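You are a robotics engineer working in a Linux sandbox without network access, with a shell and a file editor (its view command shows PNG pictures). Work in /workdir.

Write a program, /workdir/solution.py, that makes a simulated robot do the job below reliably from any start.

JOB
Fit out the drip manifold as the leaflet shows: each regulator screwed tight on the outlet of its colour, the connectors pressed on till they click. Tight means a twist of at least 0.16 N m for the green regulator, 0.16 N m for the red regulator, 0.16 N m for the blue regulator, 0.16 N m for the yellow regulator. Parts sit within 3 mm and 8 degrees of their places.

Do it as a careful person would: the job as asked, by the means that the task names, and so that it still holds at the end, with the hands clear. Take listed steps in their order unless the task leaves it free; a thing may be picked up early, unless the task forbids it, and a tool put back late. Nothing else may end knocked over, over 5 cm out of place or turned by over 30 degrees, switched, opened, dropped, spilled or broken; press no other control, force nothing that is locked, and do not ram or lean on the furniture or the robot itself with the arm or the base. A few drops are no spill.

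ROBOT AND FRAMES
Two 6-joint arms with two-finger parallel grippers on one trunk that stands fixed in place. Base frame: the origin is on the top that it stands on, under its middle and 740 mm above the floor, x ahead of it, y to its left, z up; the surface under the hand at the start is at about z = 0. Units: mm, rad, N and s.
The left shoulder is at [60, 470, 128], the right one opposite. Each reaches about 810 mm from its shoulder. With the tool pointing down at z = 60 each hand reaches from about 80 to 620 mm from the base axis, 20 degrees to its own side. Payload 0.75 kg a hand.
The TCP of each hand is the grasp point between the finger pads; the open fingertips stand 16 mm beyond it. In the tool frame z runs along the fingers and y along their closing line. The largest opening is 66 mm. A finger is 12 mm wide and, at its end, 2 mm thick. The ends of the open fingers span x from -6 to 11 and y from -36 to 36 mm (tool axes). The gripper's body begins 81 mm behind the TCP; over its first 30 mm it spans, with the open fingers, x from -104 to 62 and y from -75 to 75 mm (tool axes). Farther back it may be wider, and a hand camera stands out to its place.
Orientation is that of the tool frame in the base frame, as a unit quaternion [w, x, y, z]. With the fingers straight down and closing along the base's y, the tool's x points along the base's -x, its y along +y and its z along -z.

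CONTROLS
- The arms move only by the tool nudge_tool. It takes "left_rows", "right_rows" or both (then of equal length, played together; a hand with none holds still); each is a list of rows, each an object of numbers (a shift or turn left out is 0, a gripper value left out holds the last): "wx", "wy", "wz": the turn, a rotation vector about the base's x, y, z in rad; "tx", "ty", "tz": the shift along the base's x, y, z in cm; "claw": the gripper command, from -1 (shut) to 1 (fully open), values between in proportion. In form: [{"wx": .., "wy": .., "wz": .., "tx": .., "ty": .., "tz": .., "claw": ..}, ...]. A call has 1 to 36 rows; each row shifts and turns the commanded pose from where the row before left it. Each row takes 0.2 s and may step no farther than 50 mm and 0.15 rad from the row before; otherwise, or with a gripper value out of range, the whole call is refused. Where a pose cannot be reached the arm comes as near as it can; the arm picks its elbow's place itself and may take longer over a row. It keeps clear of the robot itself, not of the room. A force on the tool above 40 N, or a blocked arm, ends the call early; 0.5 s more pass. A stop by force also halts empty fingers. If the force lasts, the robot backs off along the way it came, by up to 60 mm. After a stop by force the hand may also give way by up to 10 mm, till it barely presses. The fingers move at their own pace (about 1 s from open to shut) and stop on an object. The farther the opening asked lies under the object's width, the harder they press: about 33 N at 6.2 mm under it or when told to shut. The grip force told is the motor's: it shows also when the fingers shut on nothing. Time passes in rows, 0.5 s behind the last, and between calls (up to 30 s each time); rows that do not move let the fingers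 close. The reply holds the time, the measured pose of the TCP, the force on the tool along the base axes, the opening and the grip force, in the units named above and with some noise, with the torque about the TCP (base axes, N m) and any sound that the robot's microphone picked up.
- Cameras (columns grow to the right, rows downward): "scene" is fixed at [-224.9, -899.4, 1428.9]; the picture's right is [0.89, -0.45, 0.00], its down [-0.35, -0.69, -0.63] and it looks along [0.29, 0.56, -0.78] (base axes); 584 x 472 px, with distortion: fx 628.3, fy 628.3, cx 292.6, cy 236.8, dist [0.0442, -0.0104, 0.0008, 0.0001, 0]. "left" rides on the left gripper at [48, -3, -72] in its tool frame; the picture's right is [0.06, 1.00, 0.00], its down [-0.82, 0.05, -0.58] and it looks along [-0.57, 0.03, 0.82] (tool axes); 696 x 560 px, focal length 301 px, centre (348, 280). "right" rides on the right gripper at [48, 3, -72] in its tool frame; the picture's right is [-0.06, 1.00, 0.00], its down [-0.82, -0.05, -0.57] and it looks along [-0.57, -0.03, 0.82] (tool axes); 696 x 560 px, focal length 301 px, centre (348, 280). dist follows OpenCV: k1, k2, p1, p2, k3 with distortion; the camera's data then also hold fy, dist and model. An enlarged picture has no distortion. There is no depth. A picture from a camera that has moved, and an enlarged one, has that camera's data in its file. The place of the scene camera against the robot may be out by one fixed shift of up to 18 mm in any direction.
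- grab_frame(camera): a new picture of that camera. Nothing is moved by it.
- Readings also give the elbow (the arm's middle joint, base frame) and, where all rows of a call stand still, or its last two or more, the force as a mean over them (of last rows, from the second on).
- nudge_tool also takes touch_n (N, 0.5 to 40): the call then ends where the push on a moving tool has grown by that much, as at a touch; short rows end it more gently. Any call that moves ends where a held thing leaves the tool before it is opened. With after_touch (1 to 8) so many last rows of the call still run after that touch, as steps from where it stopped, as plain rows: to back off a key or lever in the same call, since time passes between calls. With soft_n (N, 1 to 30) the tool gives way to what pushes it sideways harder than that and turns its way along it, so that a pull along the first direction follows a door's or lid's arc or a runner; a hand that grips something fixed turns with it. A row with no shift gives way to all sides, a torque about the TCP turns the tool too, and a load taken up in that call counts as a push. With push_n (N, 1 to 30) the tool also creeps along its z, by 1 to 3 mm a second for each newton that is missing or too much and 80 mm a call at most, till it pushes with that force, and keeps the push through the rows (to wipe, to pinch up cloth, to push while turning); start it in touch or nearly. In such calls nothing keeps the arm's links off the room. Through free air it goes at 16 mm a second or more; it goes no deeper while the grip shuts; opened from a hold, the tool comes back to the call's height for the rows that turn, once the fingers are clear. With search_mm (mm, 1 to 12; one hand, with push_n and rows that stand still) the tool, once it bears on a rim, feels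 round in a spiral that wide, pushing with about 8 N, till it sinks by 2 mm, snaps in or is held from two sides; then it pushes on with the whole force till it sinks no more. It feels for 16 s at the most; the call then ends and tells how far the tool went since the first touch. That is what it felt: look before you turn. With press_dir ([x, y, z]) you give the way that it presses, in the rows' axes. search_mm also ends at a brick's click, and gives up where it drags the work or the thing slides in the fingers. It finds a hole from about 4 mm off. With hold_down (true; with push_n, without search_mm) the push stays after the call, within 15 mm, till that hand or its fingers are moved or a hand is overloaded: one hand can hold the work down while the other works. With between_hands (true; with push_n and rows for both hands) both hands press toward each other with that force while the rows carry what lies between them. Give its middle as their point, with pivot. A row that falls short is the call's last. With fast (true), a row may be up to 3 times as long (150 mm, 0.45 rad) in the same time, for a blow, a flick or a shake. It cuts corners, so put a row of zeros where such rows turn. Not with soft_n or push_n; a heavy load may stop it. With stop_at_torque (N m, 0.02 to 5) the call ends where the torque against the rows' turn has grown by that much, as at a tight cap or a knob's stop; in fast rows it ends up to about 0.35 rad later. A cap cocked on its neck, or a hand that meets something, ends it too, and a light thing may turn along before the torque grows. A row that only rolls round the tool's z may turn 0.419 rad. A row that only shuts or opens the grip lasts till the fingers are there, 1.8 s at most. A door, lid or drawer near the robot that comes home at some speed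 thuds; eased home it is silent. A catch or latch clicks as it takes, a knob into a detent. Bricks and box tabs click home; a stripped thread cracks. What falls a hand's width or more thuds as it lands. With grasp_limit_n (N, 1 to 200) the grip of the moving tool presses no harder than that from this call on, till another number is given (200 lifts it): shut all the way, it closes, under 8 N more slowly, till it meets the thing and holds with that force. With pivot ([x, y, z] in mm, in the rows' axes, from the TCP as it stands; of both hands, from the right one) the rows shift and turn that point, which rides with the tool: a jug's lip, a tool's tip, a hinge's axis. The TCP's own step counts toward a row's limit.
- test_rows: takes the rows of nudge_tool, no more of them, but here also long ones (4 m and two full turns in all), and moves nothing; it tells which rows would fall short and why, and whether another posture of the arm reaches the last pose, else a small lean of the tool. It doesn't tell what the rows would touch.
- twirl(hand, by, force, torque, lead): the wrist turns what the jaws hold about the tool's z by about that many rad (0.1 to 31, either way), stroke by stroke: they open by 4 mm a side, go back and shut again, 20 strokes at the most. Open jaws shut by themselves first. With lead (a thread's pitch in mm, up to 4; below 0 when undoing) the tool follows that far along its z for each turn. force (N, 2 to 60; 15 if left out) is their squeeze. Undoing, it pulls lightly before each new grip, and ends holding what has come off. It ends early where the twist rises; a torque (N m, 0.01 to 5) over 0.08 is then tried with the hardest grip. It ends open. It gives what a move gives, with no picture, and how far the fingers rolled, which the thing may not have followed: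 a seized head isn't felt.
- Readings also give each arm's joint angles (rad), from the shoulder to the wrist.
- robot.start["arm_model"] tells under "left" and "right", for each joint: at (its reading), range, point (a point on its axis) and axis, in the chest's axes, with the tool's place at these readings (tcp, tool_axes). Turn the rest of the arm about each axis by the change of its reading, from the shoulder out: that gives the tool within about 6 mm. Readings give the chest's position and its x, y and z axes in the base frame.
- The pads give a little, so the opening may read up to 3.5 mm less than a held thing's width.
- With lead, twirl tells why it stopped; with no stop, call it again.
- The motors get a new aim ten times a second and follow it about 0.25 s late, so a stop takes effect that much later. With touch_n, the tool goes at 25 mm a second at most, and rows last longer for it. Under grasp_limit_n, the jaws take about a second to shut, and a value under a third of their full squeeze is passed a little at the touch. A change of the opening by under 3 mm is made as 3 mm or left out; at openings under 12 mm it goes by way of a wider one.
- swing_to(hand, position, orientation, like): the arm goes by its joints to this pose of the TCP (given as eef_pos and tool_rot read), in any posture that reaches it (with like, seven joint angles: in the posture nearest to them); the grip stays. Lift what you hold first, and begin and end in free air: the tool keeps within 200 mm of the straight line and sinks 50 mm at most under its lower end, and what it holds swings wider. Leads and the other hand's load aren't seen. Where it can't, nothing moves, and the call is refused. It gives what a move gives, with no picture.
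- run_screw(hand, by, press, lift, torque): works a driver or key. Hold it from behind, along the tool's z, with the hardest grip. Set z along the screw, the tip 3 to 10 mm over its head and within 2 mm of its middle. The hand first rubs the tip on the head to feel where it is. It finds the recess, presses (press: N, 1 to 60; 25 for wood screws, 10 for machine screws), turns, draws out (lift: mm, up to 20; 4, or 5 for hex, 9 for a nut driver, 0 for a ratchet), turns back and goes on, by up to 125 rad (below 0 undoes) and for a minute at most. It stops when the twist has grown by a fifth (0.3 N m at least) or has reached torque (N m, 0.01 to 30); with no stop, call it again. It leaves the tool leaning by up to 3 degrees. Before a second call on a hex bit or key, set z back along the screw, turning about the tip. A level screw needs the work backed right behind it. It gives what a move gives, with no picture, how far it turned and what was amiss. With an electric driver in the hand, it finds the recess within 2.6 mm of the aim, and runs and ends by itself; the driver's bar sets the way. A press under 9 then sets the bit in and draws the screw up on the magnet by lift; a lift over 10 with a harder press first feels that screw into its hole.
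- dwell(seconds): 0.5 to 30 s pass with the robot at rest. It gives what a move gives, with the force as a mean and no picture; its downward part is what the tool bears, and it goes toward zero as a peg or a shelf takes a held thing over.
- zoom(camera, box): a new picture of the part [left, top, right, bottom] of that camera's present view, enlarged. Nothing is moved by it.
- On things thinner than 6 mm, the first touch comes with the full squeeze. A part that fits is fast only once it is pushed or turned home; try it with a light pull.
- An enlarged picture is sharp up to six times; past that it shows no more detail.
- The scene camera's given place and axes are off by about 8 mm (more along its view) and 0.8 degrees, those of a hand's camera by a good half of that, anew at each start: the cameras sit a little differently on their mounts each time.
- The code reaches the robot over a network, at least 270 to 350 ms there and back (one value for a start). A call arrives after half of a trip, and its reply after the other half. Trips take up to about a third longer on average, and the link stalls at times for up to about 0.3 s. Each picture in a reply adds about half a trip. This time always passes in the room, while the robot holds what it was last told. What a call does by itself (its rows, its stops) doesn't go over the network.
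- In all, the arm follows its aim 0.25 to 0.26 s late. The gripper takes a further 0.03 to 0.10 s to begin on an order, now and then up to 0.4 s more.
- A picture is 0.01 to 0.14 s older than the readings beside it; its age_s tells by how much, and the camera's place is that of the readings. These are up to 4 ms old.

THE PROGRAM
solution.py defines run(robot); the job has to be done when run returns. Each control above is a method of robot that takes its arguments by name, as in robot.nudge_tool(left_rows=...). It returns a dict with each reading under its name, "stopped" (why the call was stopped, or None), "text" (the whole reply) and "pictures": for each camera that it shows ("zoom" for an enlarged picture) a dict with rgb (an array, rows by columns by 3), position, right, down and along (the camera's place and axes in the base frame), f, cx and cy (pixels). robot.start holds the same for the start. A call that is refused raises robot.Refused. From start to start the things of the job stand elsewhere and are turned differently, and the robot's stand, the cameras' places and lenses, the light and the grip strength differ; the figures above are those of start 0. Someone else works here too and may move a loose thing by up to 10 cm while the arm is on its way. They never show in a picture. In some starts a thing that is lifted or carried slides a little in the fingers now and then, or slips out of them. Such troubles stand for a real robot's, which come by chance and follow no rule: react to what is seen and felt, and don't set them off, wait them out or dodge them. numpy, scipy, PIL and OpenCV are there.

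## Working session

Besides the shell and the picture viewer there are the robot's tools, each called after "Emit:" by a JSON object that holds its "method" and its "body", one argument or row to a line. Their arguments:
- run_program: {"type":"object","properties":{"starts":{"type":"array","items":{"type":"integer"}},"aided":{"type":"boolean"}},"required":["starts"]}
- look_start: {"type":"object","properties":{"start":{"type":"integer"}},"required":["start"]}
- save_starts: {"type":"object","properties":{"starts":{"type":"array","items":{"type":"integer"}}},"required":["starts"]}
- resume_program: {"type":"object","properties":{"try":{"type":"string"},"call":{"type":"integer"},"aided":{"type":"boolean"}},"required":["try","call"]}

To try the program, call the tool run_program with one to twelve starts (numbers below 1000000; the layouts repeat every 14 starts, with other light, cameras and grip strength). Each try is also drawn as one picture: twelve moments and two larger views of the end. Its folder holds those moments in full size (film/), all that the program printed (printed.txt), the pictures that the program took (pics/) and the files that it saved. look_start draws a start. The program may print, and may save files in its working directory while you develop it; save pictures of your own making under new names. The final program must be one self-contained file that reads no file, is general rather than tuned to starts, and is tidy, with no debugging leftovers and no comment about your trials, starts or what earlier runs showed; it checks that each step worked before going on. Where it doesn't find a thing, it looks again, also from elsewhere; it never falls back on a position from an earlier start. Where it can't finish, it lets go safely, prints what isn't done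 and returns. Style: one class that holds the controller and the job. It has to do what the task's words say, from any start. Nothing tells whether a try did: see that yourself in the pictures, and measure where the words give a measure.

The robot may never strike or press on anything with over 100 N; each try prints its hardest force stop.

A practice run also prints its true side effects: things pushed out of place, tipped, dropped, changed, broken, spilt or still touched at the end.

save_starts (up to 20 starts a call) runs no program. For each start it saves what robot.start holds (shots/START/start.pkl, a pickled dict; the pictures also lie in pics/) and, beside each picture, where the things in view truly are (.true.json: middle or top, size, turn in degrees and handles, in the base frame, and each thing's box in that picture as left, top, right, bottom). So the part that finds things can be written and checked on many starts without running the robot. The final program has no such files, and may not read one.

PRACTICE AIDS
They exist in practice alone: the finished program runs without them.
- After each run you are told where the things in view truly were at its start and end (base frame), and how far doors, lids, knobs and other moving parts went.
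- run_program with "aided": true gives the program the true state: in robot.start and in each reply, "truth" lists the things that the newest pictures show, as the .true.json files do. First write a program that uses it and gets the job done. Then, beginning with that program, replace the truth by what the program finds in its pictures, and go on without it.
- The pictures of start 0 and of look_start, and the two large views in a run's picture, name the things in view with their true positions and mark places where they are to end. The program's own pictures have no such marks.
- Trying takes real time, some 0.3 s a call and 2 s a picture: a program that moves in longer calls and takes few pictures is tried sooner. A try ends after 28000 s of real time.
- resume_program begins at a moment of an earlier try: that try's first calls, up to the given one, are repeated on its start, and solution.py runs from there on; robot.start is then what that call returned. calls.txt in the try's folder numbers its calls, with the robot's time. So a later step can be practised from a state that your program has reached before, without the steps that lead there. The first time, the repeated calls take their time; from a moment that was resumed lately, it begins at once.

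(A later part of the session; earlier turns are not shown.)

```bash
cd /workdir; cat src/a_head.py src/b_geom.py
```

```text
"""Fit out the drip manifold: strainers, collars, regulators, then hose connectors.

The arms' readings are some millimetres and degrees off, so one Kalman filter holds the errors of
both arms, the cameras' mounts and the poses of all things.  Each picture corrects it by fitting
the things' outlines to the edges that it shows.  Lengths are in mm, angles in rad.
"""
from contextlib import suppress
from itertools import permutations, product
from types import SimpleNamespace as Record

import cv2
import numpy as np
from scipy.spatial.transform import Rotation

HANDS = {"left": 1, "right": -1}
OTHER = {"left": "right", "right": "left"}
JOINTS = [0, 1, 3, 4, 5, 6]
COLOURS = ("green", "red", "blue", "yellow")
UP = np.array([0.0, 0.0, 1.0])
EYE = np.eye(3)
POINTING_DOWN = np.diag([-1.0, 1.0, -1.0])
TIP = 16.0          # from the TCP to the fingertips
WRIST = 200.0       # from the TCP back to the wrist's centre
STRETCH = 590.0     # from the shoulder to the wrist's centre, at the most
POLE = 58.0         # radius of the foot of the robot's trunk
ARM_FOOT = 85.0     # and of the plates that its arms stand on
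BOARD = 9.0         # top of the board over the table
BEYOND = 295.0      # how far past the manifold the leaflet may stand
TOUCH = 8.0         # N beyond the joints' friction that count as a touch
LEAN = 0.63         # of the tool that takes a lying part
PITCH = 1.8         # of the outlets' threads
STROKE = 2.2        # the wrist's roll to either side while it screws
SNUG = 0.1          # N m at which a light grip stops turning a regulator
TIGHT = 0.25        # N m that the regulator then has to resist
CHANCE_MATCH = 0.3  # share of an outline that may lie on edges by chance
GOOD_MATCH = 0.42   # that must do so for it to be trusted
FOUND_MATCH = 0.5   # for a thing to count as found anew
SURE_MATCH = 0.6    # for it to be believed in an unlikely place
CLEAR_MATCH = 0.8   # and for no other pose to be worth trying

# An arm's unknowns, with their spreads: joint offsets, sag of shoulder and elbow, shift of the
# stand, what is left over at the tool (it fades as the arm moves on), and the camera's mount.
OFFSETS, SAG, STAND, SLACK, MOUNT = (slice(0, 6), slice(6, 8), slice(8, 11), slice(11, 17),
                                     slice(17, 23))
ARM_SPREAD = np.r_[0.03, 0.015, 0.015, [0.06] * 3, [0.015] * 2, [8.0] * 3,
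                   [0.5] * 3, [0.003] * 3, [5.0] * 3, [0.008] * 3]

# Profiles of the round things, from the foot up.  A row: radius, height, fillet, how its circle
# shows (1 as a silhouette, 2 as a change of colour too), and how the wall above it shows (1 always,
# 2 from the side only).
PROFILES = {
    "strainer": [(0, 0.4, 0, 0, 0), (8.0, 0.4, 1, 1, 1), (7.9, 3, 0, 2, 0), (7.3, 3.1, 0, 0, 2),
                 (7.3, 26.5, 0, 0, 0), (7.8, 26.6, 0, 2, 1), (8.0, 30.6, 0, 1, 0),
                 (6.55, 32.2, 0, 1, 0), (0, 32.2, 0, 0, 0)],
    "collar": [(10, 0, 0, 0, 0), (12.4, 0, 1, 1, 1), (12.4, 11.6, 1.2, 1, 0),
               (8.7, 12.4, 1.2, 1, 0), (8.7, 0, 1, 1, 0), (10, 0, 0, 0, 0)],
    "regulator": [(0, 0.25, 0, 0, 0), (17.6, 0.25, 0.5, 1, 1), (18.25, 22.25, 0.5, 1, 0),
                  (17.1, 22.35, 0, 0, 1), (16.85, 45.5, 1, 1, 0), (15.2, 46.5, 0, 2, 0),
                  (15.5, 49.6, 1, 1, 0), (7.8, 49.6, 0, 0, 1), (7.6, 61.9, 0, 0, 0),
                  (8.3, 62.0, 0, 2, 0), (8.2, 65.1, 0, 2, 0), (7.65, 65.2, 0, 0, 1),
                  (7.75, 66.7, 0, 1, 0), (6.0, 68.5, 0, 1, 0), (0, 68.5, 0, 0, 0)],
    "connector": [(0, 0.1, 0, 0, 0), (14.2, 0.1, 0.3, 1, 1), (14.7, 17.4, 0, 1, 0),
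                  (12.95, 20.6, 0, 2, 1), (13.3, 32.6, 0, 1, 0), (6.25, 35, 0, 0, 1),
                  (6.6, 51, 0, 1, 1), (5.2, 56.6, 0, 1, 0), (0, 56.6, 0, 0, 0)],
    "outlet": [(0, -0.3, 0, 0, 0), (17.15, -0.3, 1.5, 1, 1), (17.15, 7.65, 1.5, 1, 0),
               (12.9, 6.85, 0, 2, 1), (12.85, 21, 1.5, 1, 0), (9.25, 23.2, 1.5, 1, 0),
               (9, 1, 0, 0, 0), (0, 1, 0, 0, 0)],
}

RIBBED = ("regulator", "connector")     # their outlines aren't quite round
STEPS = (1.0, 1.5, 2.2, 3.2)            # at which an outline may be sampled

# The manifold's frame lies on the board under its middle; y runs along the pipe.
OUTLETS = np.array([[0.0, y, 60.0] for y in (120, 40, -40, -120)])
LABEL = np.array([-47.55, 0.0, -41.7])          # middle of a label, from its outlet
LABEL_FRAMES = ((9.6, 30.1), (4.7, 25.2))       # half sizes of its coloured and its white field
PIPE_HEIGHT, PIPE_RADIUS = 37.0, 24.0
PLATE = ((-60, -180, 0), (45, 180, 18))         # opposite corners of the manifold's foot plate
PIPE = ((-20, -176, 20), (20, 176, 56))         # and of a box that its pipe fills

# A finger as half-spaces n . (x, y outward from the pad, z) <= limit, and its three clearest edges.
FINGER_NORMALS = np.array([[0, 0, 1], [0, 0, -1], [0, -1, -0.1], [0, 1, 0.46], [1, 0, 0.19],
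                           [-1, 0, 0.37]])
FINGER_LIMITS = np.array([16.0, 81.0, -1.6, 9.1, 11.8, 7.3])
FINGER_EDGES = (((8.75, 0, 16), (-1.4, -0.11, 15.8), 10),
                ((-1.4, -0.11, 15.8), (-18.26, 4.61, -30), 30),
                ((13.71, 14, -11.24), (8.34, 1.68, 16.23), 20))
FINGER_CORNERS = np.array([(10, -1, 17), (-3, -1, 17), (10, 3, 17), (-26, 4, -45), (19, 4, -40),
                           (19, 30, -40), (22, 60, -50)])

# Points on the gripper's body, on its camera and on the wrist, in the tool's frame.
GRIPPER_BODY = np.array([(x, y, -81) for x in (-25, 10, 45) for y in range(-75, 76, 25)]
                        + [(x, y, z) for x in (-104, -65, 62) for y in (-30, 0, 30) for z in (-81, -111)]
                        + [(x, y, z) for x, z in ((65, -60), (30, -84)) for y in (-22, 22)]
                        + [(x, y, z) for x in (-40, 40) for y in (-40, 40) for z in (-160, -240)], float)
YAWS = np.radians(np.arange(-180, 180, 15))

# Per kind of part, in the leaflet's order: the colour that gives it away; the grip (fingertips over
# the foot, offset along the tool's x, width, squeeze); a second hold for when it lies hemmed in
# (distance from the foot, width, turn of the fingers); and over the outlet's origin, the top of what
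# it goes onto, then its foot once it has entered, when it has been put on and when it is home, and
# the leeway there.
KINDS = {
    "strainer": Record(colour="white", tips=24.0, offset=3.0, width=16, squeeze=10, hold=(16, 32, np.pi / 2),
                       mouth=22.5, entered=12.5, rest=2.5, seat=1.3, leeway=4.5),
    "collar": Record(colour="red", tips=4.0, offset=3.0, width=25, squeeze=3, hold=(6, 12, np.pi / 2),
                     mouth=33.5, entered=28.0, rest=22.7, seat=22.4, leeway=3.5),
    "regulator": Record(colour=None, tips=31.0, offset=0.0, width=34, squeeze=25, hold=(62, 16, 0),
                        mouth=35.0, entered=25.0, rest=15.0, seat=9.5, leeway=3.0),
    "connector": Record(colour="dark", tips=26.0, offset=2.0, width=26, squeeze=200, hold=(47, 13, 0),
                        mouth=78.0, entered=77.0, rest=62.0, seat=59.5, leeway=5.0),
}

# Viewpoints of the left hand (x, y, z, yaw), for a look at the manifold and at the hand's own side.
MANIFOLD_VIEWS = [(235, 130, 280, 0), (215, 190, 230, -0.45), (215, 50, 210, 0.25),
                  (170, 150, 300, 0), (330, 130, 280, 0), (300, 200, 280, -1.2), (420, 170, 240, 0)]
TABLE_VIEWS = [(250, 250, 230, 0), (350, 290, 220, 0.3)]
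SEARCH_SPOTS = [(x, y) for x in (140, 260, 330, 410) for y in (110, -110, 330, -330)]
def unit(v):
    return v / np.maximum(np.linalg.norm(v, axis=-1, keepdims=True), 1e-12)


def length(v):
    return float(np.linalg.norm(v))


def turn(rotvec):
    return cv2.Rodrigues(np.asarray(rotvec, float))[0]


def rotvec(matrix):
    return Rotation.from_matrix(matrix).as_rotvec()


def between(a, b):
    """The least rotation that takes direction a to direction b."""
    cross = np.cross(a, b)
    return turn(unit(cross) * np.arctan2(length(cross), a @ b))


def circle(count):
    """So many level directions, all round."""
    angles = np.arange(count) * 2 * np.pi / count
    return np.c_[np.cos(angles), np.sin(angles), 0 * angles]


def downward(yaw):
    return turn(UP * yaw) @ POINTING_DOWN


def row(shift, spin):
    return dict(zip(("tx", "ty", "tz", "wx", "wy", "wz"), np.r_[shift / 10, spin].tolist()))


def claw(opening):
    return min(1.0, opening / 33 - 1)


def twists(point, axes):
    """Columns (v, w): shifts along the axes, then turns about them through the point."""
    return np.block([[axes, np.cross(point, axes.T).T], [np.zeros((3, 3)), axes]])


def forward(model, joints, chest):
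    """Points on the joints' axes, these axes and the tool's pose, as the motors read them."""
    rot, shift, points, axes = EYE, np.zeros(3), [], []
    for j, angle in zip(JOINTS, joints):
        point, axis = rot @ model["point"][j] + shift, unit(rot @ model["axis"][j])
        step = turn(axis * (angle - model["at"][j]))
        rot, shift = step @ rot, step @ (shift - point) + point
        points.append(point + chest)
        axes.append(axis)
    return Record(points=np.array(points), axes=np.array(axes),
                  tcp=rot @ model["tcp"] + shift + chest, rot=rot @ np.array(model["tool_axes"]).T)


def lathe(profile):
    """A solid of revolution: its profile, the walls' normals and a grid of what lies inside."""
    rows = np.array(profile, float)
    steps = np.diff(rows[:, :2], axis=0)
    radius, height = rows[:, :2].max(0)
    corners = np.c_[np.where(rows[:, 0] > 0, rows[:, 0], -3), rows[:, 1] + 2]
    grid = np.zeros((int(4 * height + 16), int(4 * radius + 8)), np.uint8)
    cv2.fillPoly(grid, [np.round(corners * 64).astype(np.int32)], 1, shift=4)
    inside = cv2.distanceTransform(grid, cv2.DIST_L2, 3) > 1.8 + 1.2 * rows[:, 2].max()
    shape = Record(rows=rows, normals=unit(np.c_[steps[:, 1], -steps[:, 0]]), inside=inside,
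                   radius=radius, height=height)
    shape.samples = {step: profile_samples(shape, step) for step in STEPS}
    return shape


def profile_samples(shape, step):
    """Places on the circles and on the walls of a shape where its outline may run."""
    circles, walls = [], []
    for k in range(1, len(shape.rows) - 1):
        corner, (fillet, mark, wall) = shape.rows[k, :2], shape.rows[k, 2:]
        below, above = shape.normals[k - 1], shape.normals[k]
        if mark:
            centre = corner - fillet * (below + above) / (1 + below @ above)
            convex = below[0] * above[1] - below[1] * above[0] > 0.05
            angles = np.linspace(-np.pi, np.pi, int(2 * np.pi * corner[0] / step), endpoint=False)
            circles += [(*centre, fillet, *below, *above, angle, mark, convex) for angle in angles]
        if wall:
            run = shape.rows[k + 1, :2] - corner
            places = np.arange(fillet + step / 2, length(run) - shape.rows[k + 1, 2], step)
            walls += [(*(corner + unit(run) * s), *above, side, wall) for s in places for side in (1, -1)]
    return np.array(circles), np.array(walls)


def outline(shape, eye, step):
    """Points and tangents of a shape's edges as seen from the eye, all in the shape's frame."""
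    circles, walls = shape.samples[step]
    distance = max(np.hypot(eye[0], eye[1]), 1e-6)
    below, above, angle = circles[:, 3:5], circles[:, 5:7], circles[:, 7]
    sight = unit(np.c_[distance * np.cos(angle) - circles[:, 0], eye[2] - circles[:, 1]])
    facing = np.c_[(sight * below).sum(1), (sight * above).sum(1)]
    rim = (facing.prod(1) < 0) & (circles[:, 9] > 0)
    grazing = np.c_[sight[:, 1], -sight[:, 0]]
    grazing *= np.sign((grazing * (below + above)).sum(1, keepdims=True))
    place = circles[:, :2] + circles[:, 2:3] * np.where(rim[:, None], grazing, unit(below + above))
    shown = rim | ((circles[:, 8] > 1) & (facing.min(1) > 0.12))
    cosine = (walls[:, 0] - walls[:, 3] * (eye[2] - walls[:, 1]) / walls[:, 2]) / distance
    sides = np.c_[walls[:, :2], walls[:, 4] * np.arccos(np.clip(cosine, -1, 1)),
                  -walls[:, 3], walls[:, 2], 0 * cosine]
    sides = sides[(abs(cosine) < 0.98) & ((walls[:, 5] < 2) | (abs(eye[2]) < 1.2 * distance))]
    rows = np.r_[np.c_[place, angle, np.tile(UP, (len(angle), 1))][shown], sides]
    angle = rows[:, 2] + np.arctan2(eye[1], eye[0])
    out = np.c_[np.cos(angle), np.sin(angle), 0 * angle]
    return (rows[:, :1] * out + rows[:, 1:2] * UP,
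            rows[:, 3:4] * out + rows[:, 4:5] * UP + rows[:, 5:6] * np.cross(UP, out))


def straight_edges(edges):
    """Points and tangents along edges given as (one end, other end, number of points)."""
    points = [np.linspace(a, b, n + 2)[1:-1] for a, b, n in edges]
    tangents = [np.tile(unit(np.subtract(b, a)), (n, 1)) for a, b, n in edges]
    return np.concatenate(points), np.concatenate(tangents)


def label_edges(outlet):
    edges = []
    for x, y in LABEL_FRAMES:
        corners = outlet + LABEL + np.array([[x, y, 0], [-x, y, 0], [-x, -y, 0], [x, -y, 0]])
        edges += [(a, b, int(length(a - b) / 4)) for a, b in zip(corners, np.roll(corners, 1, 0))]
    return straight_edges(edges)


def finger_edges(gap):
    points, tangents = straight_edges(FINGER_EDGES)
    points[:, 1] += gap / 2
    return np.r_[points, points * [1, -1, 1]], np.r_[tangents, tangents * [-1, 1, -1]]


def behind_shape(shape, points, eye):
    """Which points the shape hides from the eye, all in the shape's frame."""
    rays = unit(eye - points)
    middle, reach = UP * shape.height / 2, np.hypot(shape.radius, shape.height / 2)
    nearest = ((middle - points) * rays).sum(1)
    near = np.linalg.norm(points + nearest[:, None] * rays - middle, axis=1) < reach
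    near &= nearest > -reach
    hidden = np.zeros(len(points), bool)
    if near.any():
        along = nearest[near, None] + np.arange(-reach, reach, 0.8)
        probes = points[near, None] + along[..., None] * rays[near, None]
        rows, columns = shape.inside.shape
        row = np.clip((4 * probes[..., 2] + 8).astype(int), 0, rows - 1)
        column = np.minimum((4 * np.hypot(probes[..., 0], probes[..., 1])).astype(int), columns - 1)
        hidden[near] = (shape.inside[row, column] & (along > 0.5)).any(1)
    return hidden


def behind_fingers(points, eye, gap, margin):
    """Which points the fingers hide from the eye, all in the tool's frame."""
    hidden = np.zeros(len(points), bool)
    for side in (1, -1):
        start = points * [1, side, 1] - [0, gap / 2, 0]
        room = FINGER_LIMITS + margin - start @ FINGER_NORMALS.T
        rate = ((eye - points) * [1, side, 1]) @ FINGER_NORMALS.T + 1e-9
        enter = np.where(rate < 0, room / rate, 0).max(1)
        leave = np.where(rate > 0, room / rate, 1).min(1)
        hidden |= enter < leave
    return hidden


def behind_pipe(points, eye):
    """Which points the pipe hides from the eye, all in the manifold's frame."""
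    start = points[:, ::2] - [0, PIPE_HEIGHT]
    rays = unit(eye[::2] - points[:, ::2])
    nearest = -(start * rays).sum(1)
    miss = np.linalg.norm(start + nearest[:, None] * rays, axis=1)
    return (nearest > 0) & (miss < PIPE_RADIUS) & (abs(points[:, 1]) < PIPE[1][1] + 10)


def project(camera, points):
    local = (points - camera.eye) @ camera.axes
    depth = np.maximum(local[..., 2], 1e-3)
    return camera.centre + camera.f * local[..., :2] / depth[..., None], depth


def hull_pixels(camera, points):
    """The corners of the convex hull of these points in the picture, if all lie before the camera."""
    pixels, depth = project(camera, points)
    return cv2.convexHull(np.round(pixels * (depth.min() > 5)).astype(np.int32))


def cast(camera, pixels, height):
    """Where the rays through these pixels meet a level plane."""
    rays = np.c_[(pixels - camera.centre) / camera.f, np.ones(len(pixels))] @ camera.axes.T
    return camera.eye + rays * ((height - camera.eye[2]) / np.minimum(rays[:, 2], -1e-3))[:, None]


def edge_normals(camera, points, tangents):
    """Pixels of edge points, the edges' normals, and how far a twist shifts them along these."""
    pixels, depth = project(camera, points)
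    along = unit(project(camera, points + 0.05 * tangents)[0] - pixels)
    normals = np.c_[along[:, 1], -along[:, 0]]
    slant = (normals * (pixels - camera.centre)).sum(1) / camera.f
    rate = np.c_[normals, -slant] * (camera.f / depth)[:, None] @ camera.axes.T
    return pixels, normals, np.c_[rate, np.cross(points, rate)]


def sample(image, pixels):
    pixels = np.asarray(pixels, np.float32)
    return cv2.remap(image, pixels[..., 0], pixels[..., 1], cv2.INTER_LINEAR,
                     borderMode=cv2.BORDER_REPLICATE)


def opponent_colours(rgb):
    mix = np.array([[0.33, 0.33, 0.33], [0.8, -0.8, 0], [0.45, 0.45, -0.9]], np.float32)
    return cv2.transform(cv2.GaussianBlur(rgb.astype(np.float32), (0, 0), 0.8), mix)


def nearest_edges(image, pixels, normals, radius):
    """For each pixel: how far along its normal an edge lies, and how distinct that is (0 to 1)."""
    steps = np.arange(-radius - 1, radius + 1.01, 0.5)
    line = pixels[:, None] + steps[:, None] * normals[:, None]
    aside = (normals[:, ::-1] * [-1.3, 1.3])[:, None]
    profile = (sample(image, line - aside) + sample(image, line) + sample(image, line + aside)) / 3
    rise = np.linalg.norm(profile[:, 2:] - profile[:, :-2], axis=2)
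    before, here, after, steps = rise[:, :-2], rise[:, 1:-1], rise[:, 2:], steps[2:-2]
    contrast = here / (profile[:, 2:-2, 0] + 35) * ((here >= before) & (here > after))
    best = np.arange(len(pixels)), (np.sqrt(contrast) * np.exp(-0.8 * (steps / radius) ** 2)).argmax(1)
    bend = np.minimum(before[best] - 2 * here[best] + after[best], -1e-6)
    offset = steps[best[1]] + np.clip(0.25 * (before[best] - after[best]) / bend, -0.25, 0.25)
    return offset, np.clip(contrast[best] / 0.07, 0, 1) ** 2


def edge_tensor(image, scale):
    """The squares and the product of the resized picture's slopes, relative to its brightness."""
    small = cv2.resize(image, None, fx=scale, fy=scale, interpolation=cv2.INTER_AREA)
    small = cv2.GaussianBlur(small, (0, 0), 0.8)
    dx, dy = cv2.Sobel(small, -1, 1, 0), cv2.Sobel(small, -1, 0, 1)
    norm = (8 * (small[..., 0] + 35)) ** -2
    return [cv2.transform(a * b, np.ones((1, 3))) * norm for a, b in ((dx, dx), (dx, dy), (dy, dy))]


def edge_directions(image, scale):
    """Eight maps of the picture, resized: how much of an edge there is across each direction."""
    xx, xy, yy = edge_tensor(image, scale)
    maps = np.stack([np.sqrt(np.clip(c * c * xx + 2 * c * s * xy + s * s * yy, 0, 0.005))
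                     for c, s, _ in circle(16)[:8].tolist()])
    return maps - maps.mean(0)


def busy_pixels(image, allowed, size):
    """The middles of patches of about this size with sharp edges in all directions, busiest first."""
    xx, xy, yy = edge_tensor(image, 1.0)
    weight = allowed * (xx + yy > 0.022 ** 2) / (xx + yy + 1e-9)
    xx, xy, yy = (cv2.GaussianBlur(part * weight, (0, 0), size / 3) for part in (xx, xy, yy))
    busy = (xx + yy - np.hypot(xx - yy, 2 * xy)) / 2
    peaks = (busy == cv2.dilate(busy, np.ones((int(size) | 1,) * 2))) & (busy > 0.045)
    return np.argwhere(peaks)[np.argsort(-busy[peaks]), ::-1].astype(float)


def best_shift(maps, pixels, normals, radius):
    """The shift of an outline, within the radius, that lays it best on the edges; and its score."""
    every = slice(None, None, 1 + len(pixels) // 130)
    direction = np.round(np.arctan2(normals[every, 1], normals[every, 0]) * 8 / np.pi).astype(int) % 8
    u, v = np.round(pixels[every]).astype(int).T
    steps = np.arange(-int(radius), int(radius) + 1)
    rows = np.clip(v[:, None] + steps, 0, maps.shape[1] - 1)
    columns = np.clip(u[:, None] + steps, 0, maps.shape[2] - 1)
    score = maps[direction[:, None, None], rows[:, :, None], columns[:, None, :]].mean(0)
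    score *= np.exp(-0.3 * (steps[:, None] ** 2 + steps ** 2) / radius ** 2)
    row, column = np.unravel_index(score.argmax(), score.shape)
    return np.array([steps[column], steps[row]], float), score.max()


def wood_colour(rgb):
    """The board's colour in this picture, or None where it shows too little of it."""
    pixels = rgb[::4, ::4].reshape(-1, 3) + 1.0
    warm, yellow = np.log(pixels[:, :2] / pixels[:, 1:]).T
    wood = (abs(warm - 0.28) < 0.2) & (abs(yellow - 0.38) < 0.28) & (pixels[:, 0] > 120)
    return np.median(pixels[wood], axis=0) if wood.mean() > 0.06 else None


def colour_masks(rgb, wood):
    """Where the picture shows each of the colours that matter, judged against the board's."""
    logs = np.log((cv2.GaussianBlur(rgb, (0, 0), 0.8) + np.float32(8)) / (wood + 8).astype(np.float32))
    light, warm, yellow = logs.mean(2), logs[..., 0] - logs[..., 1], logs[..., 1] - logs[..., 2]
    standing_out = cv2.morphologyEx(logs[..., 2], cv2.MORPH_TOPHAT, np.ones((61, 61), np.uint8))
    return {"red": (warm > 0.3) & (yellow < 0.25),
            "green": (warm < -0.42) & (yellow > -0.05),
            "blue": (yellow < -0.55) & (warm < -0.2),
            "yellow": (yellow > 0.4) & (abs(warm) < 0.2),
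            "white": (logs[..., 2] > 0.3) & (yellow < -0.16) & (standing_out > 0.3),
            "dark": (light < -0.6) & (yellow < -0.14) & (yellow > -0.55) & (warm < 0.03),
            "wood": (warm > -0.12) & (warm < 0.15) & (abs(yellow) < 0.2)}


def blobs(mask):
    """The convex hulls of a mask's patches, each with the number of pixels within its border."""
    closed = cv2.morphologyEx(mask.astype(np.uint8), cv2.MORPH_CLOSE, np.ones((3, 3), np.uint8))
    borders = cv2.findContours(closed, cv2.RETR_EXTERNAL, cv2.CHAIN_APPROX_SIMPLE)[0]
    return [(cv2.convexHull(border)[:, 0].astype(float), cv2.contourArea(border))
            for border in borders if cv2.contourArea(border) > 20]


def footprint(camera, hull, height):
    """Middle, short side and long side of the rectangle round a blob laid on a level plane."""
    middle, sides, _ = cv2.minAreaRect(cast(camera, hull, height)[:, :2].astype(np.float32))
    return np.r_[middle, height], min(sides), max(sides)


SHAPES = {kind: lathe(profile) for kind, profile in PROFILES.items()}
```

```bash
cd /workdir; cat src/c_est.py
```

```text
class Unfinished(Exception):
    """A step could not be done."""


class Mishap(Exception):
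    """A step went wrong, and may be tried again."""


class ManifoldFitter:
    def __init__(self, robot):
        self.robot = robot
        self.now = robot.start
        self.chest = np.array(robot.start["chest position"])
        self.state, self.cov = np.zeros(0), np.zeros((0, 0))
        self.arms = {hand: self.new_arm(hand) for hand in HANDS}
        self.manifold = self.new_thing("manifold")
        self.parts = [self.new_thing(kind, KINDS[kind].colour or colour)
                      for kind in KINDS for colour in COLOURS]
        self.manifold_lost = False
        self.outlet_colours = []

    # ---- the estimate: arms, cameras and things ----

    def new_unknowns(self, spread):
        first = len(self.state)
        self.state = np.r_[self.state, np.zeros(len(spread))]
        self.cov = np.pad(self.cov, (0, len(spread)))
        self.cov[first:, first:] = np.diag(np.square(spread))
        return slice(first, len(self.state))

    def new_arm(self, hand):
        position, rot, _ = self.reading(hand)
        picture = self.now["pictures"][hand]
        lens = np.array([47.5, -2.9 * HANDS[hand], -72.0])
        return Record(slot=self.new_unknowns(ARM_SPREAD), model=self.now["arm_model"][hand],
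                      lens=lens, lens_axes=rot.T @ self.picture_axes(picture),
                      lens_bias=picture["position"] - position - rot @ lens,
                      last_view=(position, rot), wood=np.array([217.0, 167.0, 111.0]), told=rot,
                      held=None, tries=0, pushes=[0.0])

    def new_thing(self, kind, colour=None):
        return Record(kind=kind, colour=colour, shape=SHAPES.get(kind), slot=self.new_unknowns([1.0] * 6),
                      axes=EYE, hand=None, known=False, outlet=None, match=0.0, shown=0.0, searches=0,
                      finds=[], picks=0, clicked=False)

    def reading(self, hand):
        rot = Rotation.from_quat(np.roll(self.now[hand + "_tool_rot"], -1)).as_matrix()
        return np.array(self.now[hand + "_eef_pos"]), rot, np.array(self.now[hand + "_joint angles"])[JOINTS]

    def gap(self, hand):
        return self.now[hand + "_finger_gap"]

    @staticmethod
    def picture_axes(picture):
        return Rotation.from_matrix(np.c_[picture["right"], picture["down"], picture["along"]]).as_matrix()

    def bend(self, hand, chain):
        """The motion that takes the tool from where it is read to where it truly is."""
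        errors = self.state[self.arms[hand].slot]
        levers = np.cross(chain.points[4] - chain.points[1:3], -UP) / 400
        levers = (levers * chain.axes[1:3]).sum(1)
        angles = errors[OFFSETS] + np.r_[0, errors[SAG] * levers, 0, 0, 0]
        rot, shift = EYE, errors[STAND] + errors[SLACK][:3]
        for point, axis, angle in zip(chain.points, chain.axes, angles):
            step = turn(axis * angle)
            rot, shift = rot @ step, shift + rot @ (point - step @ point)
        step = turn(errors[SLACK][3:])
        tcp = rot @ chain.tcp + shift
        return step @ rot, step @ (shift - tcp) + tcp, levers

    def tool(self, hand, reading=None):
        """The tool's true pose, with its twist for each unknown."""
        arm = self.arms[hand]
        position, rot, joints = reading or self.reading(hand)
        chain = forward(arm.model, joints, self.chest)
        bend, shift, levers = self.bend(hand, chain)
        origin = bend @ position + shift
        turns = np.r_[np.cross(chain.points, chain.axes).T, chain.axes.T]
        free = twists(origin, EYE)
        rates = np.zeros((6, len(self.state)))
        rates[:, arm.slot] = np.c_[turns, turns[:, 1:3] * levers, free[:, :3], free, np.zeros((6, 6))]
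        return Record(origin=origin, axes=bend @ rot, rates=rates)

    def camera(self, view):
        arm, tool = self.arms[view.hand], self.tool(view.hand, view.reading)
        mount = self.state[arm.slot][MOUNT]
        eye = tool.origin + tool.axes @ (arm.lens + mount[:3])
        rates = tool.rates.copy()
        rates[:, arm.slot][:, MOUNT] = twists(eye, tool.axes)
        return Record(eye=eye, axes=tool.axes @ turn(mount[3:]) @ arm.lens_axes, f=view.f,
                      centre=view.centre, rates=rates, tool=tool)

    def carrier(self, thing, tool=None):
        """The frame that a thing rides on: a tool, the manifold or the room."""
        if thing.hand:
            return tool or self.tool(thing.hand)
        if thing.outlet is not None:
            return self.pose(self.manifold)
        return Record(origin=np.zeros(3), axes=EYE, rates=np.zeros((6, len(self.state))))

    def pose(self, thing, tool=None):
        """A thing's pose, with its twist for each unknown."""
        frame, values = self.carrier(thing, tool), self.state[thing.slot]
        origin = frame.origin + frame.axes @ values[:3]
        rates = frame.rates.copy()
        rates[:, thing.slot] = twists(origin, frame.axes)
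        return Record(origin=origin, axes=frame.axes @ turn(values[3:]) @ thing.axes, rates=rates)

    def shift(self, thing, origin, axes):
        """Believe a thing to be at this pose, as surely as before."""
        frame = self.carrier(thing)
        self.state = self.state.copy()
        self.state[thing.slot] = np.r_[(origin - frame.origin) @ frame.axes, 0, 0, 0]
        thing.axes, thing.known = frame.axes.T @ axes, True

    def put(self, thing, origin, axes, spread):
        """Believe a thing to be at this pose, within a spread in the frame that it rides on."""
        self.shift(thing, origin, axes)
        self.cov = self.cov.copy()
        self.cov[thing.slot] = self.cov[:, thing.slot] = 0
        self.doubt(thing, spread)

    def doubt(self, thing, spread):
        self.cov = self.cov.copy()
        self.cov[thing.slot, thing.slot] += np.diag(np.square(spread))

    def fade_slack(self, view):
        arm = self.arms[view.hand]
        position, rot, _ = view.reading
        keep = np.exp(-0.05 - length(position - arm.last_view[0]) / 120
                      - length(rotvec(rot @ arm.last_view[1].T)))
        arm.last_view = position, rot
        slack = np.arange(len(self.state))[arm.slot][SLACK]
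        factors = np.ones(len(self.state))
        factors[slack] = keep
        self.state, self.cov = self.state * factors, self.cov * np.outer(factors, factors)
        self.cov[slack, slack] += (1 - keep ** 2) * ARM_SPREAD[SLACK] ** 2

    def correct(self, prior, terms, scales):
        """One robust Gauss-Newton step from the prior on these terms; gives the covariance."""
        step = np.zeros(len(self.state))
        for scale in scales:
            information, pull = np.zeros_like(self.cov), np.zeros_like(step)
            for term in terms:
                residual = term.offsets - term.shifts @ (term.rates @ step)
                weighted = term.shifts.T * term.weights / (1 + (residual / scale) ** 2) ** 2
                information += term.rates.T @ (weighted @ term.shifts) @ term.rates
                pull += term.rates.T @ (weighted @ term.offsets)
            cov = np.linalg.solve(np.eye(len(step)) + self.cov @ information, self.cov)
            step = cov @ (pull + information @ (self.state - prior)) + prior - self.state
        self.state = self.state + step
        return (cov + cov.T) / 2

    def outlet(self, index):
        """The origin of an outlet."""
        manifold = self.pose(self.manifold)
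        return manifold.origin + manifold.axes @ OUTLETS[index]

    def solids(self, tool=None, hand=None):
        """The round things that stand about, or are in this hand, each with its pose."""
        solids = [Record(thing=part, shape=part.shape, **vars(self.pose(part, tool)))
                  for part in self.parts if part.known and part.hand in (None, hand)]
        if self.manifold.known:
            solids += [Record(thing=self.manifold, shape=SHAPES["outlet"], origin=self.outlet(index),
                              axes=self.pose(self.manifold).axes) for index in range(len(OUTLETS))]
        return solids

    # ---- looking ----

    def picture(self, hand, at=None, zoom=2.0):
        """A picture of the hand's camera, enlarged round a point if one is given."""
        arm = self.arms[hand]
        if at is None:
            picture = self.robot.grab_frame(camera=hand)["pictures"][hand]
        else:
            wide = self.robot.start["pictures"][hand]
            size = np.array(wide["rgb"].shape[1::-1])
            whole = Record(hand=hand, reading=None, f=wide["f"], centre=size / 2)
            half = size / 2 / zoom
            middle = np.clip(project(self.camera(whole), at)[0], half, size - half)
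            box = [int(value) for value in np.r_[middle - half, middle + half]]
            picture = self.robot.zoom(camera=hand, box=box)["pictures"]["zoom"]
        rot = self.picture_axes(picture) @ arm.lens_axes.T
        position = picture["position"] - arm.lens_bias - rot @ arm.lens
        rgb = np.ascontiguousarray(picture["rgb"][..., :3])
        wood = wood_colour(rgb) if at is None else None
        if wood is not None:
            arm.wood = wood
        view = Record(hand=hand, reading=(position, rot, self.reading(hand)[2]), gap=self.gap(hand),
                      rgb=rgb, image=opponent_colours(rgb), f=picture["f"], maps=None, masks=None,
                      centre=np.array([picture["cx"], picture["cy"]]) - 0.5,
                      size=np.array(rgb.shape[1::-1]), scale=min(1.0, 300 / picture["f"]))
        return view

    def maps(self, view):
        if view.maps is None:
            view.maps = edge_directions(view.image, view.scale)
        return view.maps

    def masks(self, view):
        if view.masks is None:
            view.masks = colour_masks(view.rgb, self.arms[view.hand].wood)
        return view.masks

    def contours(self, view, things):
        """The edges of these things that the picture ought to show, in each thing's own frame."""
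        camera = self.camera(view)
        tool, solids, contours = camera.tool, self.solids(camera.tool, view.hand), []
        for solid in solids:
            middle, depth = project(camera, solid.origin + solid.axes[:, 2] * solid.shape.height / 2)
            solid.pixel, solid.span = middle, camera.f * (0.6 * solid.shape.height + 20) / depth
            solid.shown = depth > 30 and (abs(middle - view.size / 2) < view.size / 2 + 2 * solid.span).all()
            solid.step = STEPS[abs(np.array(STEPS) - 2.5 * depth / camera.f).argmin()]
        for solid in solids:
            if not solid.shown or not any(solid.thing is thing for thing in things):
                continue
            pose = self.pose(solid.thing, tool)
            points, tangents = outline(solid.shape, (camera.eye - solid.origin) @ solid.axes, solid.step)
            offset = (solid.origin - pose.origin) @ pose.axes
            points = points + offset
            if solid.thing.hand and solid.thing.kind == "collar":
                across = tool.axes[:, 1] @ pose.axes
                points -= np.outer(points @ across, across) * np.clip(1 - view.gap / (2 * solid.shape.radius), 0, 0.3)
            if solid.thing is self.manifold:
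                points, tangents = map(np.concatenate, zip((points, tangents), label_edges(offset)))
            world = pose.origin + points @ pose.axes.T
            shown = (abs(project(camera, world)[0] - view.size / 2) < view.size / 2 - 6).all(1)
            shown &= ~behind_fingers((world - tool.origin) @ tool.axes, (camera.eye - tool.origin) @ tool.axes,
                                     view.gap, -0.5 if solid.thing.hand else 1.2)
            if self.manifold.known:
                frame = self.pose(self.manifold)
                shown &= ~behind_pipe((world - frame.origin) @ frame.axes, (camera.eye - frame.origin) @ frame.axes)
            for other in solids:
                if other.shown and length(other.pixel - solid.pixel) < other.span + 2 * solid.span:
                    shown[shown] = ~behind_shape(other.shape, (world[shown] - other.origin) @ other.axes,
                                                 (camera.eye - other.origin) @ other.axes)
            if shown.sum() >= 20:
                contours.append(Record(thing=solid.thing, points=points[shown], tangents=tangents[shown],
                                       shown=shown.mean(), extent=shown.sum() * solid.step))
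        return contours

    def finger_contour(self, view):
        camera = self.camera(view)
        points, tangents = finger_edges(view.gap)
        pixels = project(camera, camera.tool.origin + points @ camera.tool.axes.T)[0]
        shown = (abs(pixels - view.size / 2) < view.size / 2 - 6).all(1)
        return Record(thing=None, points=points[shown], tangents=tangents[shown])

    def edge_term(self, camera, contour):
        """Where a contour falls in the picture, and how the unknowns move it."""
        pose = self.pose(contour.thing, camera.tool) if contour.thing else camera.tool
        points = pose.origin + contour.points @ pose.axes.T
        pixels, normals, shifts = edge_normals(camera, points, contour.tangents @ pose.axes.T)
        per_mm = camera.f / project(camera, points.mean(0))[1]
        weight = min(1, 40 / len(points)) / (0.4 ** 2 + (0.2 * per_mm) ** 2)
        return Record(pixels=pixels, normals=normals, shifts=shifts, rates=pose.rates - camera.rates,
                      per_mm=per_mm, weights=np.full(len(points), weight))

    def rough_term(self, view, contour):
        """Lay a contour on the edges as a whole, as far as it is uncertain."""
        term = self.edge_term(self.camera(view), contour)
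        variance = ((term.shifts @ (term.rates @ self.cov @ term.rates.T)) * term.shifts).sum(1)
        radius = np.clip((3 * np.sqrt(variance.max()) + term.per_mm) * view.scale, 3, 42)
        pixels = (term.pixels + 0.5) * view.scale - 0.5
        shift, term.score = best_shift(self.maps(view), pixels, term.normals, radius)
        term.offsets = term.normals @ shift / view.scale
        term.weights = term.weights / 10
        return term

    def fit_finely(self, view, contours, prior, radii):
        """Draw each point of the contours to its nearest edge; note how well each then matches."""
        for radius in np.array(radii) / np.sqrt(view.scale):
            camera, before = self.camera(view), self.state
            terms = [self.edge_term(camera, contour) for contour in contours]
            for term in terms:
                term.offsets, term.distinct = nearest_edges(view.image, term.pixels, term.normals, radius)
                term.weights = term.weights * term.distinct
            cov = self.correct(prior, terms, [radius, radius / 2, radius / 2.5])
        for contour, term in zip(contours, terms):
            residual = term.offsets - term.shifts @ (term.rates @ (self.state - before))
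            rough = 0.27 if contour.thing and contour.thing.kind in RIBBED else 0.15
            contour.match = (term.distinct * (abs(residual) < 0.5 + rough * term.per_mm)).mean()
< truncated lines 283-291 >
...h, thing.shown = 0.0, 0.0
        terms = [self.rough_term(view, contour) for contour in self.contours(view, things)]
        if terms:
            self.correct(prior, terms, np.array([60, 20, 10, 5]) / view.scale)
        contours = self.contours(view, things) + fingers
        if contours:
            self.fit_finely(view, contours, prior, (6, 4.5, 3.5, 3))
        good = [contour for contour in contours if contour.match > GOOD_MATCH]
        if good:
            self.cov = self.fit_finely(view, good, prior, (3, 2.5))
        else:
            self.state = prior
        for contour in contours:
            if contour.thing:
                contour.thing.match = max(contour.thing.match, contour.match)
                contour.thing.shown = max(contour.thing.shown, contour.shown)
        return contours

    def fit_from(self, view, part, poses, spread, favour):
        """Fit a part from where it is believed to be, and from the likeliest of these other poses,
        which have to match better by the favour.  The fit that explains most of the picture is kept;
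        tells whether it is to be trusted."""
        before = self.state, self.cov
        results = [(0.0, 0.0, *before, part.axes)]

        def attempt(bonus):
            extent = sum(contour.extent for contour in self.fit(view, [part]) if contour.thing)
            if part.match + bonus / 2 > GOOD_MATCH:
                results.append((extent * (part.match + bonus - CHANCE_MATCH), part.match,
                                self.state, self.cov, part.axes))
            return part.match + bonus > CLEAR_MATCH

        def promise(pose):
            self.state, self.cov = before
            self.put(part, *pose, spread)
            return sum(self.rough_term(view, contour).score for contour in self.contours(view, [part]))

        if not (part.known and attempt(favour)):
            for pose in sorted(poses, key=promise, reverse=True)[:4]:
                promise(pose)
                if attempt(0):
                    break
        _, part.match, self.state, self.cov, part.axes = max(results, key=lambda result: result[0])
        part.known = True
        return part.match > GOOD_MATCH

    def track(self, view, but=None):
        """Fit the known things; the manifold stands loose, so where it doesn't match it may have slid.

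        A strainer in its outlet is left out: it shows too little there.
        """
        self.fade_slack(view)
        things = [self.manifold] + [part for part in self.parts if part is not but
                                    and not (part.kind == "strainer" and part.outlet is not None)]
        before = self.state, self.cov
        for slide, needed in ((0, FOUND_MATCH), (3, SURE_MATCH), (9, SURE_MATCH), (0, 0)):
            self.state, self.cov = before
            self.doubt(self.manifold, [slide, slide, 0, 0, 0, slide / 200])
            contours = [contour for contour in self.fit(view, things)
                        if contour.thing and (contour.thing is self.manifold or contour.thing.outlet is not None)]
            extents = [contour.extent for contour in contours]
            if sum(extents) < 80:
                return
            match = np.average([contour.match for contour in contours], weights=extents)
            if match >= needed:
                self.manifold_lost = match < GOOD_MATCH
                return

    def close_up(self, hand, part):
        """An enlarged picture of a part, with everything else fitted."""
        view = self.picture(hand, self.middle(part, 0.25 if part.hand else 0.5))
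        self.track(view, but=part)
        return view

    def inspect(self, hand, part, poses=(), spread=None, favour=0.2):
        """Fit a part in a close-up; tells whether it was made out."""
        return self.fit_from(self.close_up(hand, part), part, poses, spread, favour)

    def is_evident(self, view, part):
        """Whether the edges round the manifold are explained clearly better with a part than without."""
        things = [self.manifold] + [other for other in self.parts if other.outlet is not None or other is part]
        before, scores = (self.state, self.cov), []
        for known in (False, True):
            part.known = known
            scores.append(sum(contour.extent * (contour.match - FOUND_MATCH)
                              for contour in self.fit(view, things) if contour.thing))
            self.state, self.cov = before
        return scores[1] - scores[0] > part.shape.radius ** 2 / 5

    def calibrate_mount(self, view):
        """Find the camera's place on the hand from the fingers, the darkest things that it sees."""
        arm, contour, prior = self.arms[view.hand], self.finger_contour(view), self.state
        camera, light = self.camera(view), np.log(view.image[..., 0] + 20)
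        points = camera.tool.origin + contour.points @ camera.tool.axes.T
        inward = 4 * self.edge_term(camera, contour).normals
        shifts = 1.5 * np.mgrid[-12:13, -12:13, -14:15].reshape(3, -1).T
        pixels = project(camera, points - (shifts @ camera.tool.axes.T)[:, None])[0]
        contrast = np.clip(sample(light, pixels - inward) - sample(light, pixels + inward), -0.7, 0.7)
        self.state = prior.copy()
        self.state[arm.slot][MOUNT][:3] += shifts[contrast.mean(1).argmax()]
        cov = self.fit_finely(view, [contour], prior, (8, 6, 4, 3))
        found = contour.match > 0.7
        self.state, self.cov = (self.state, cov) if found else (prior, self.cov)
        return found

    def find_labels(self, view):
        """Rows of the four coloured labels, each with the manifold's pose that it suggests."""
        camera, height, found = self.camera(view), BOARD + OUTLETS[0, 2] + LABEL[2], []
        for colour in COLOURS:
            for hull, _ in blobs(self.masks(view)[colour]):
                middle, short, long = footprint(camera, hull, height)
                if 12 < short < 29 and 48 < long < 74:
                    found.append((colour, middle))
        for (_, first), (_, last) in permutations(found, 2):
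            places = np.linspace(first, last, 4)
            colours, middles = zip(*(min(found, key=lambda label: length(label[1] - place)) for place in places))
            if 195 < length(first - last) < 285 and len(set(colours)) == 4 and abs(middles - places).max() < 13:
                along = unit(first - last)
                axes = np.c_[np.cross(along, UP), along, UP]
                origin = np.r_[(np.mean(middles, axis=0) - axes @ LABEL)[:2], BOARD]
                yield Record(colours=colours, middles=middles, origin=origin, axes=axes)

    def find_marks(self, view):
        """The manifold's labels and coloured rings in the picture; the rings tell which way it faces."""
        camera = self.camera(view)
        for labels in self.find_labels(view):
            marks = []
            for colour, label, outlet in zip(labels.colours, labels.middles, OUTLETS):
                marks.append((outlet + LABEL, label))
                for hull, _ in blobs(self.masks(view)[colour]):
                    middle, short, long = footprint(camera, hull, BOARD + outlet[2] + 6)
                    if 15 < short and 27 < long < 52 and length((middle - label + labels.axes @ LABEL)[:2]) < 25:
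                        marks.append((outlet + 6 * UP, middle))
            if len(marks) >= 6:
                points, places = np.repeat(marks, 2, axis=0).transpose(1, 0, 2)
                return Record(view=view, thing=self.manifold, points=points, pixels=project(camera, places)[0],
                              tangents=np.tile(EYE[:2], (len(marks), 1)), **vars(labels))
        return None

    def fit_marks(self, sightings):
        """Place the manifold and correct both arms by all sightings of its marks at once."""
        self.put(self.manifold, sightings[0].origin, sightings[0].axes, [60, 60, 0.01, 1e-4, 1e-4, 0.5])
        self.outlet_colours = sightings[0].colours
        prior = self.state
        for scale in (200, 100, 50, 20, 10, 10):
            terms = [self.edge_term(self.camera(marks.view), marks) for marks in sightings]
            for term, marks in zip(terms, sightings):
                term.offsets = ((marks.pixels - term.pixels) * term.normals).sum(1)
                term.weights[:] = (3 * term.per_mm) ** -2
            cov = self.correct(prior, terms, [2 * scale, scale])
        self.cov = cov

    def unexplained(self, view):
        """Where the picture shows neither the fingers nor any known thing."""
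        camera = self.camera(view)
        tool, free = camera.tool, np.zeros(view.size[::-1], np.float32)
        free[3:int(0.62 * view.size[1]), 3:-3] = 1
        hulls = [self.silhouette(camera, solid, solid.shape.rows, 2.5) for solid in self.solids(tool, view.hand)]
        frame = self.pose(self.manifold)
        labels = [(outlet + LABEL - [11, 32, 0], outlet + LABEL + [11, 32, 1]) for outlet in OUTLETS]
        for low, high in [PIPE] + labels:
            box = np.array(np.meshgrid(*zip(low, high))).reshape(3, -1).T
            hulls.append(hull_pixels(camera, frame.origin + box @ frame.axes.T))
        for side in (1, -1):
            corners = (FINGER_CORNERS + [0, view.gap / 2, 0]) * [1, side, 1]
            hulls.append(hull_pixels(camera, tool.origin + corners @ tool.axes.T))
        for hull in hulls:
            cv2.fillConvexPoly(free, hull, 0)
        return free

    def ground(self, view, place, radius):
        """The height of what a thing stands on, and how doubtful that is."""
        frame = self.pose(self.manifold)
        x, y, _ = (place - frame.origin) @ frame.axes
        if PLATE[0][0] < x < PLATE[1][0] and PLATE[0][1] < y < PLATE[1][1]:
            return BOARD + PLATE[1][2], 4.0
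        ring = np.r_[place[:2], BOARD / 2] + radius * circle(24)
        wood = sample(self.masks(view)["wood"].astype(np.float32), project(self.camera(view), ring[None])[0])
        return (BOARD if wood.mean() > 0.3 else 0.0), (0.1 if abs(wood.mean() - 0.45) > 0.35 else 3.0)

    def missing(self):
        return [part for part in self.parts if not part.known]

    def silhouette(self, camera, solid, rows, margin=0.0):
        """The pixels round a body of these (radius, height) rows at a solid's pose."""
        rings = [circle(12) * (radius + margin) + UP * z for radius, z in rows[:, :2]]
        return hull_pixels(camera, solid.origin + np.concatenate(rings) @ solid.axes.T)

    def colour_of(self, view, regulator):
        """The colour that a regulator shows most of, its nipple with the red ring aside."""
        camera, pose, rows = self.camera(view), self.pose(regulator), regulator.shape.rows
        body = np.zeros(view.size[::-1], np.uint8)
        cv2.fillConvexPoly(body, self.silhouette(camera, pose, rows[rows[:, 0] > 10]), 1)
        cv2.fillConvexPoly(body, self.silhouette(camera, pose, rows[rows[:, 1] > 55], 2), 0)
        return max(COLOURS, key=lambda colour: self.masks(view)[colour][body > 0].sum())

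    def note_find(self, part):
        """Note where a part seems to be; tells whether it hasn't twice been sought there in vain."""
        part.finds.append(self.middle(part))
        return sum(length(place - part.finds[-1]) < 8 for place in part.finds) < 3

    def reversed_pose(self, part):
        return self.middle(part, 1), self.pose(part).axes @ POINTING_DOWN

    def try_patch(self, view, part, pixel, free):
        """See whether a patch is this part, standing, lying or propped up, and make sure in a close-up."""
        camera, before = self.camera(view), (self.state, self.cov)
        height, radius = part.shape.height, part.shape.radius
        floor, doubt = self.ground(view, cast(camera, pixel[None], BOARD + radius)[0], radius + 14)
        foot = cast(camera, pixel[None], floor + 0.6 * height)[0] - 0.6 * height * UP
        centre = cast(camera, pixel[None], floor + radius)[0]
        ways = [np.cos(slope) * way + np.sin(slope) * UP
                for slope, count in ((0, 16), (0.4, 12), (-0.4, 12), (1.2, 5)) for way in circle(count)]
        poses = [(centre - 0.6 * height * way, between(UP, way)) for way in ways]

        def fits(picture):
            self.state, self.cov = before
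            self.put(part, foot, EYE, [7, 7, doubt, 0.001, 0.001, 0.001])
            self.fit_from(picture, part, poses, [7, 7, 4, 0.15, 0.15, 0.2], 0.2)
            poses.extend([(self.pose(part).origin, self.pose(part).axes), self.reversed_pose(part)])
            ends = np.array([self.middle(part, 0), self.middle(part, 1)])
            lowest = ends[:, 2].min() - radius * length(self.pose(part).axes[:2, 2])
            clear = sample(free, project(camera, np.linspace(*ends, 9))[0][None]).mean()
            self.log('   patch', part.kind, part.colour, pixel, '%.2f %.2f' % (part.match, clear), self.pose(part).origin, self.pose(part).axes[:, 2], doubt, '%.0f' % lowest)
            return (part.match > FOUND_MATCH and clear > 0.75 and -12 < lowest < floor + 12
                    and (part.kind != "regulator" or self.colour_of(view, part) == part.colour))

        if not (fits(view) and fits(self.picture(view.hand, self.middle(part), 3.0)) and self.note_find(part)):
            self.state, self.cov = before
            part.known = False

    def find_parts(self, view):
        """Try the picture's unexplained patches for the missing parts whose colours they show."""
        camera, free = self.camera(view), self.unexplained(view)
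        per_mm = camera.f / camera.eye[2]
        for pixel in busy_pixels(view.image, free, 27 * per_mm)[:20]:
            x, y, _ = cast(camera, pixel[None], BOARD)[0] - self.chest
            if not (20 < x < 570 and abs(y) < 520 and np.hypot(x, y) > POLE):
                continue
            window = pixel + per_mm * np.mgrid[-20:21, -20:21].T
            shown = {colour: sample(mask * free, window).sum() for colour, mask in self.masks(view).items()}
            sorts = {(part.kind, part.colour): part for part in self.missing()}
            for part in sorted(sorts.values(), key=lambda part: -shown[part.colour]):
                if shown[part.colour] > 25 and sample(free, pixel[None, None]):
                    self.try_patch(view, part, pixel, free)
                    if part.known:
                        free = self.unexplained(view)

    def middle(self, part, share=0.5):
        pose = self.pose(part)
        return pose.origin + pose.axes[:, 2] * share * part.shape.height

    def take_stock(self, view):
        """Fit all that the picture shows, forget loose parts that are gone, and look for the missing."""
        self.track(view)
        for part in self.parts:
            if part.outlet is None and not part.hand and part.shown > 0.4 and part.match < 0.25:
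                part.known &= project(self.camera(view), self.middle(part))[0][1] > 0.62 * view.size[1]
        if self.missing():
            self.find_parts(view)
```

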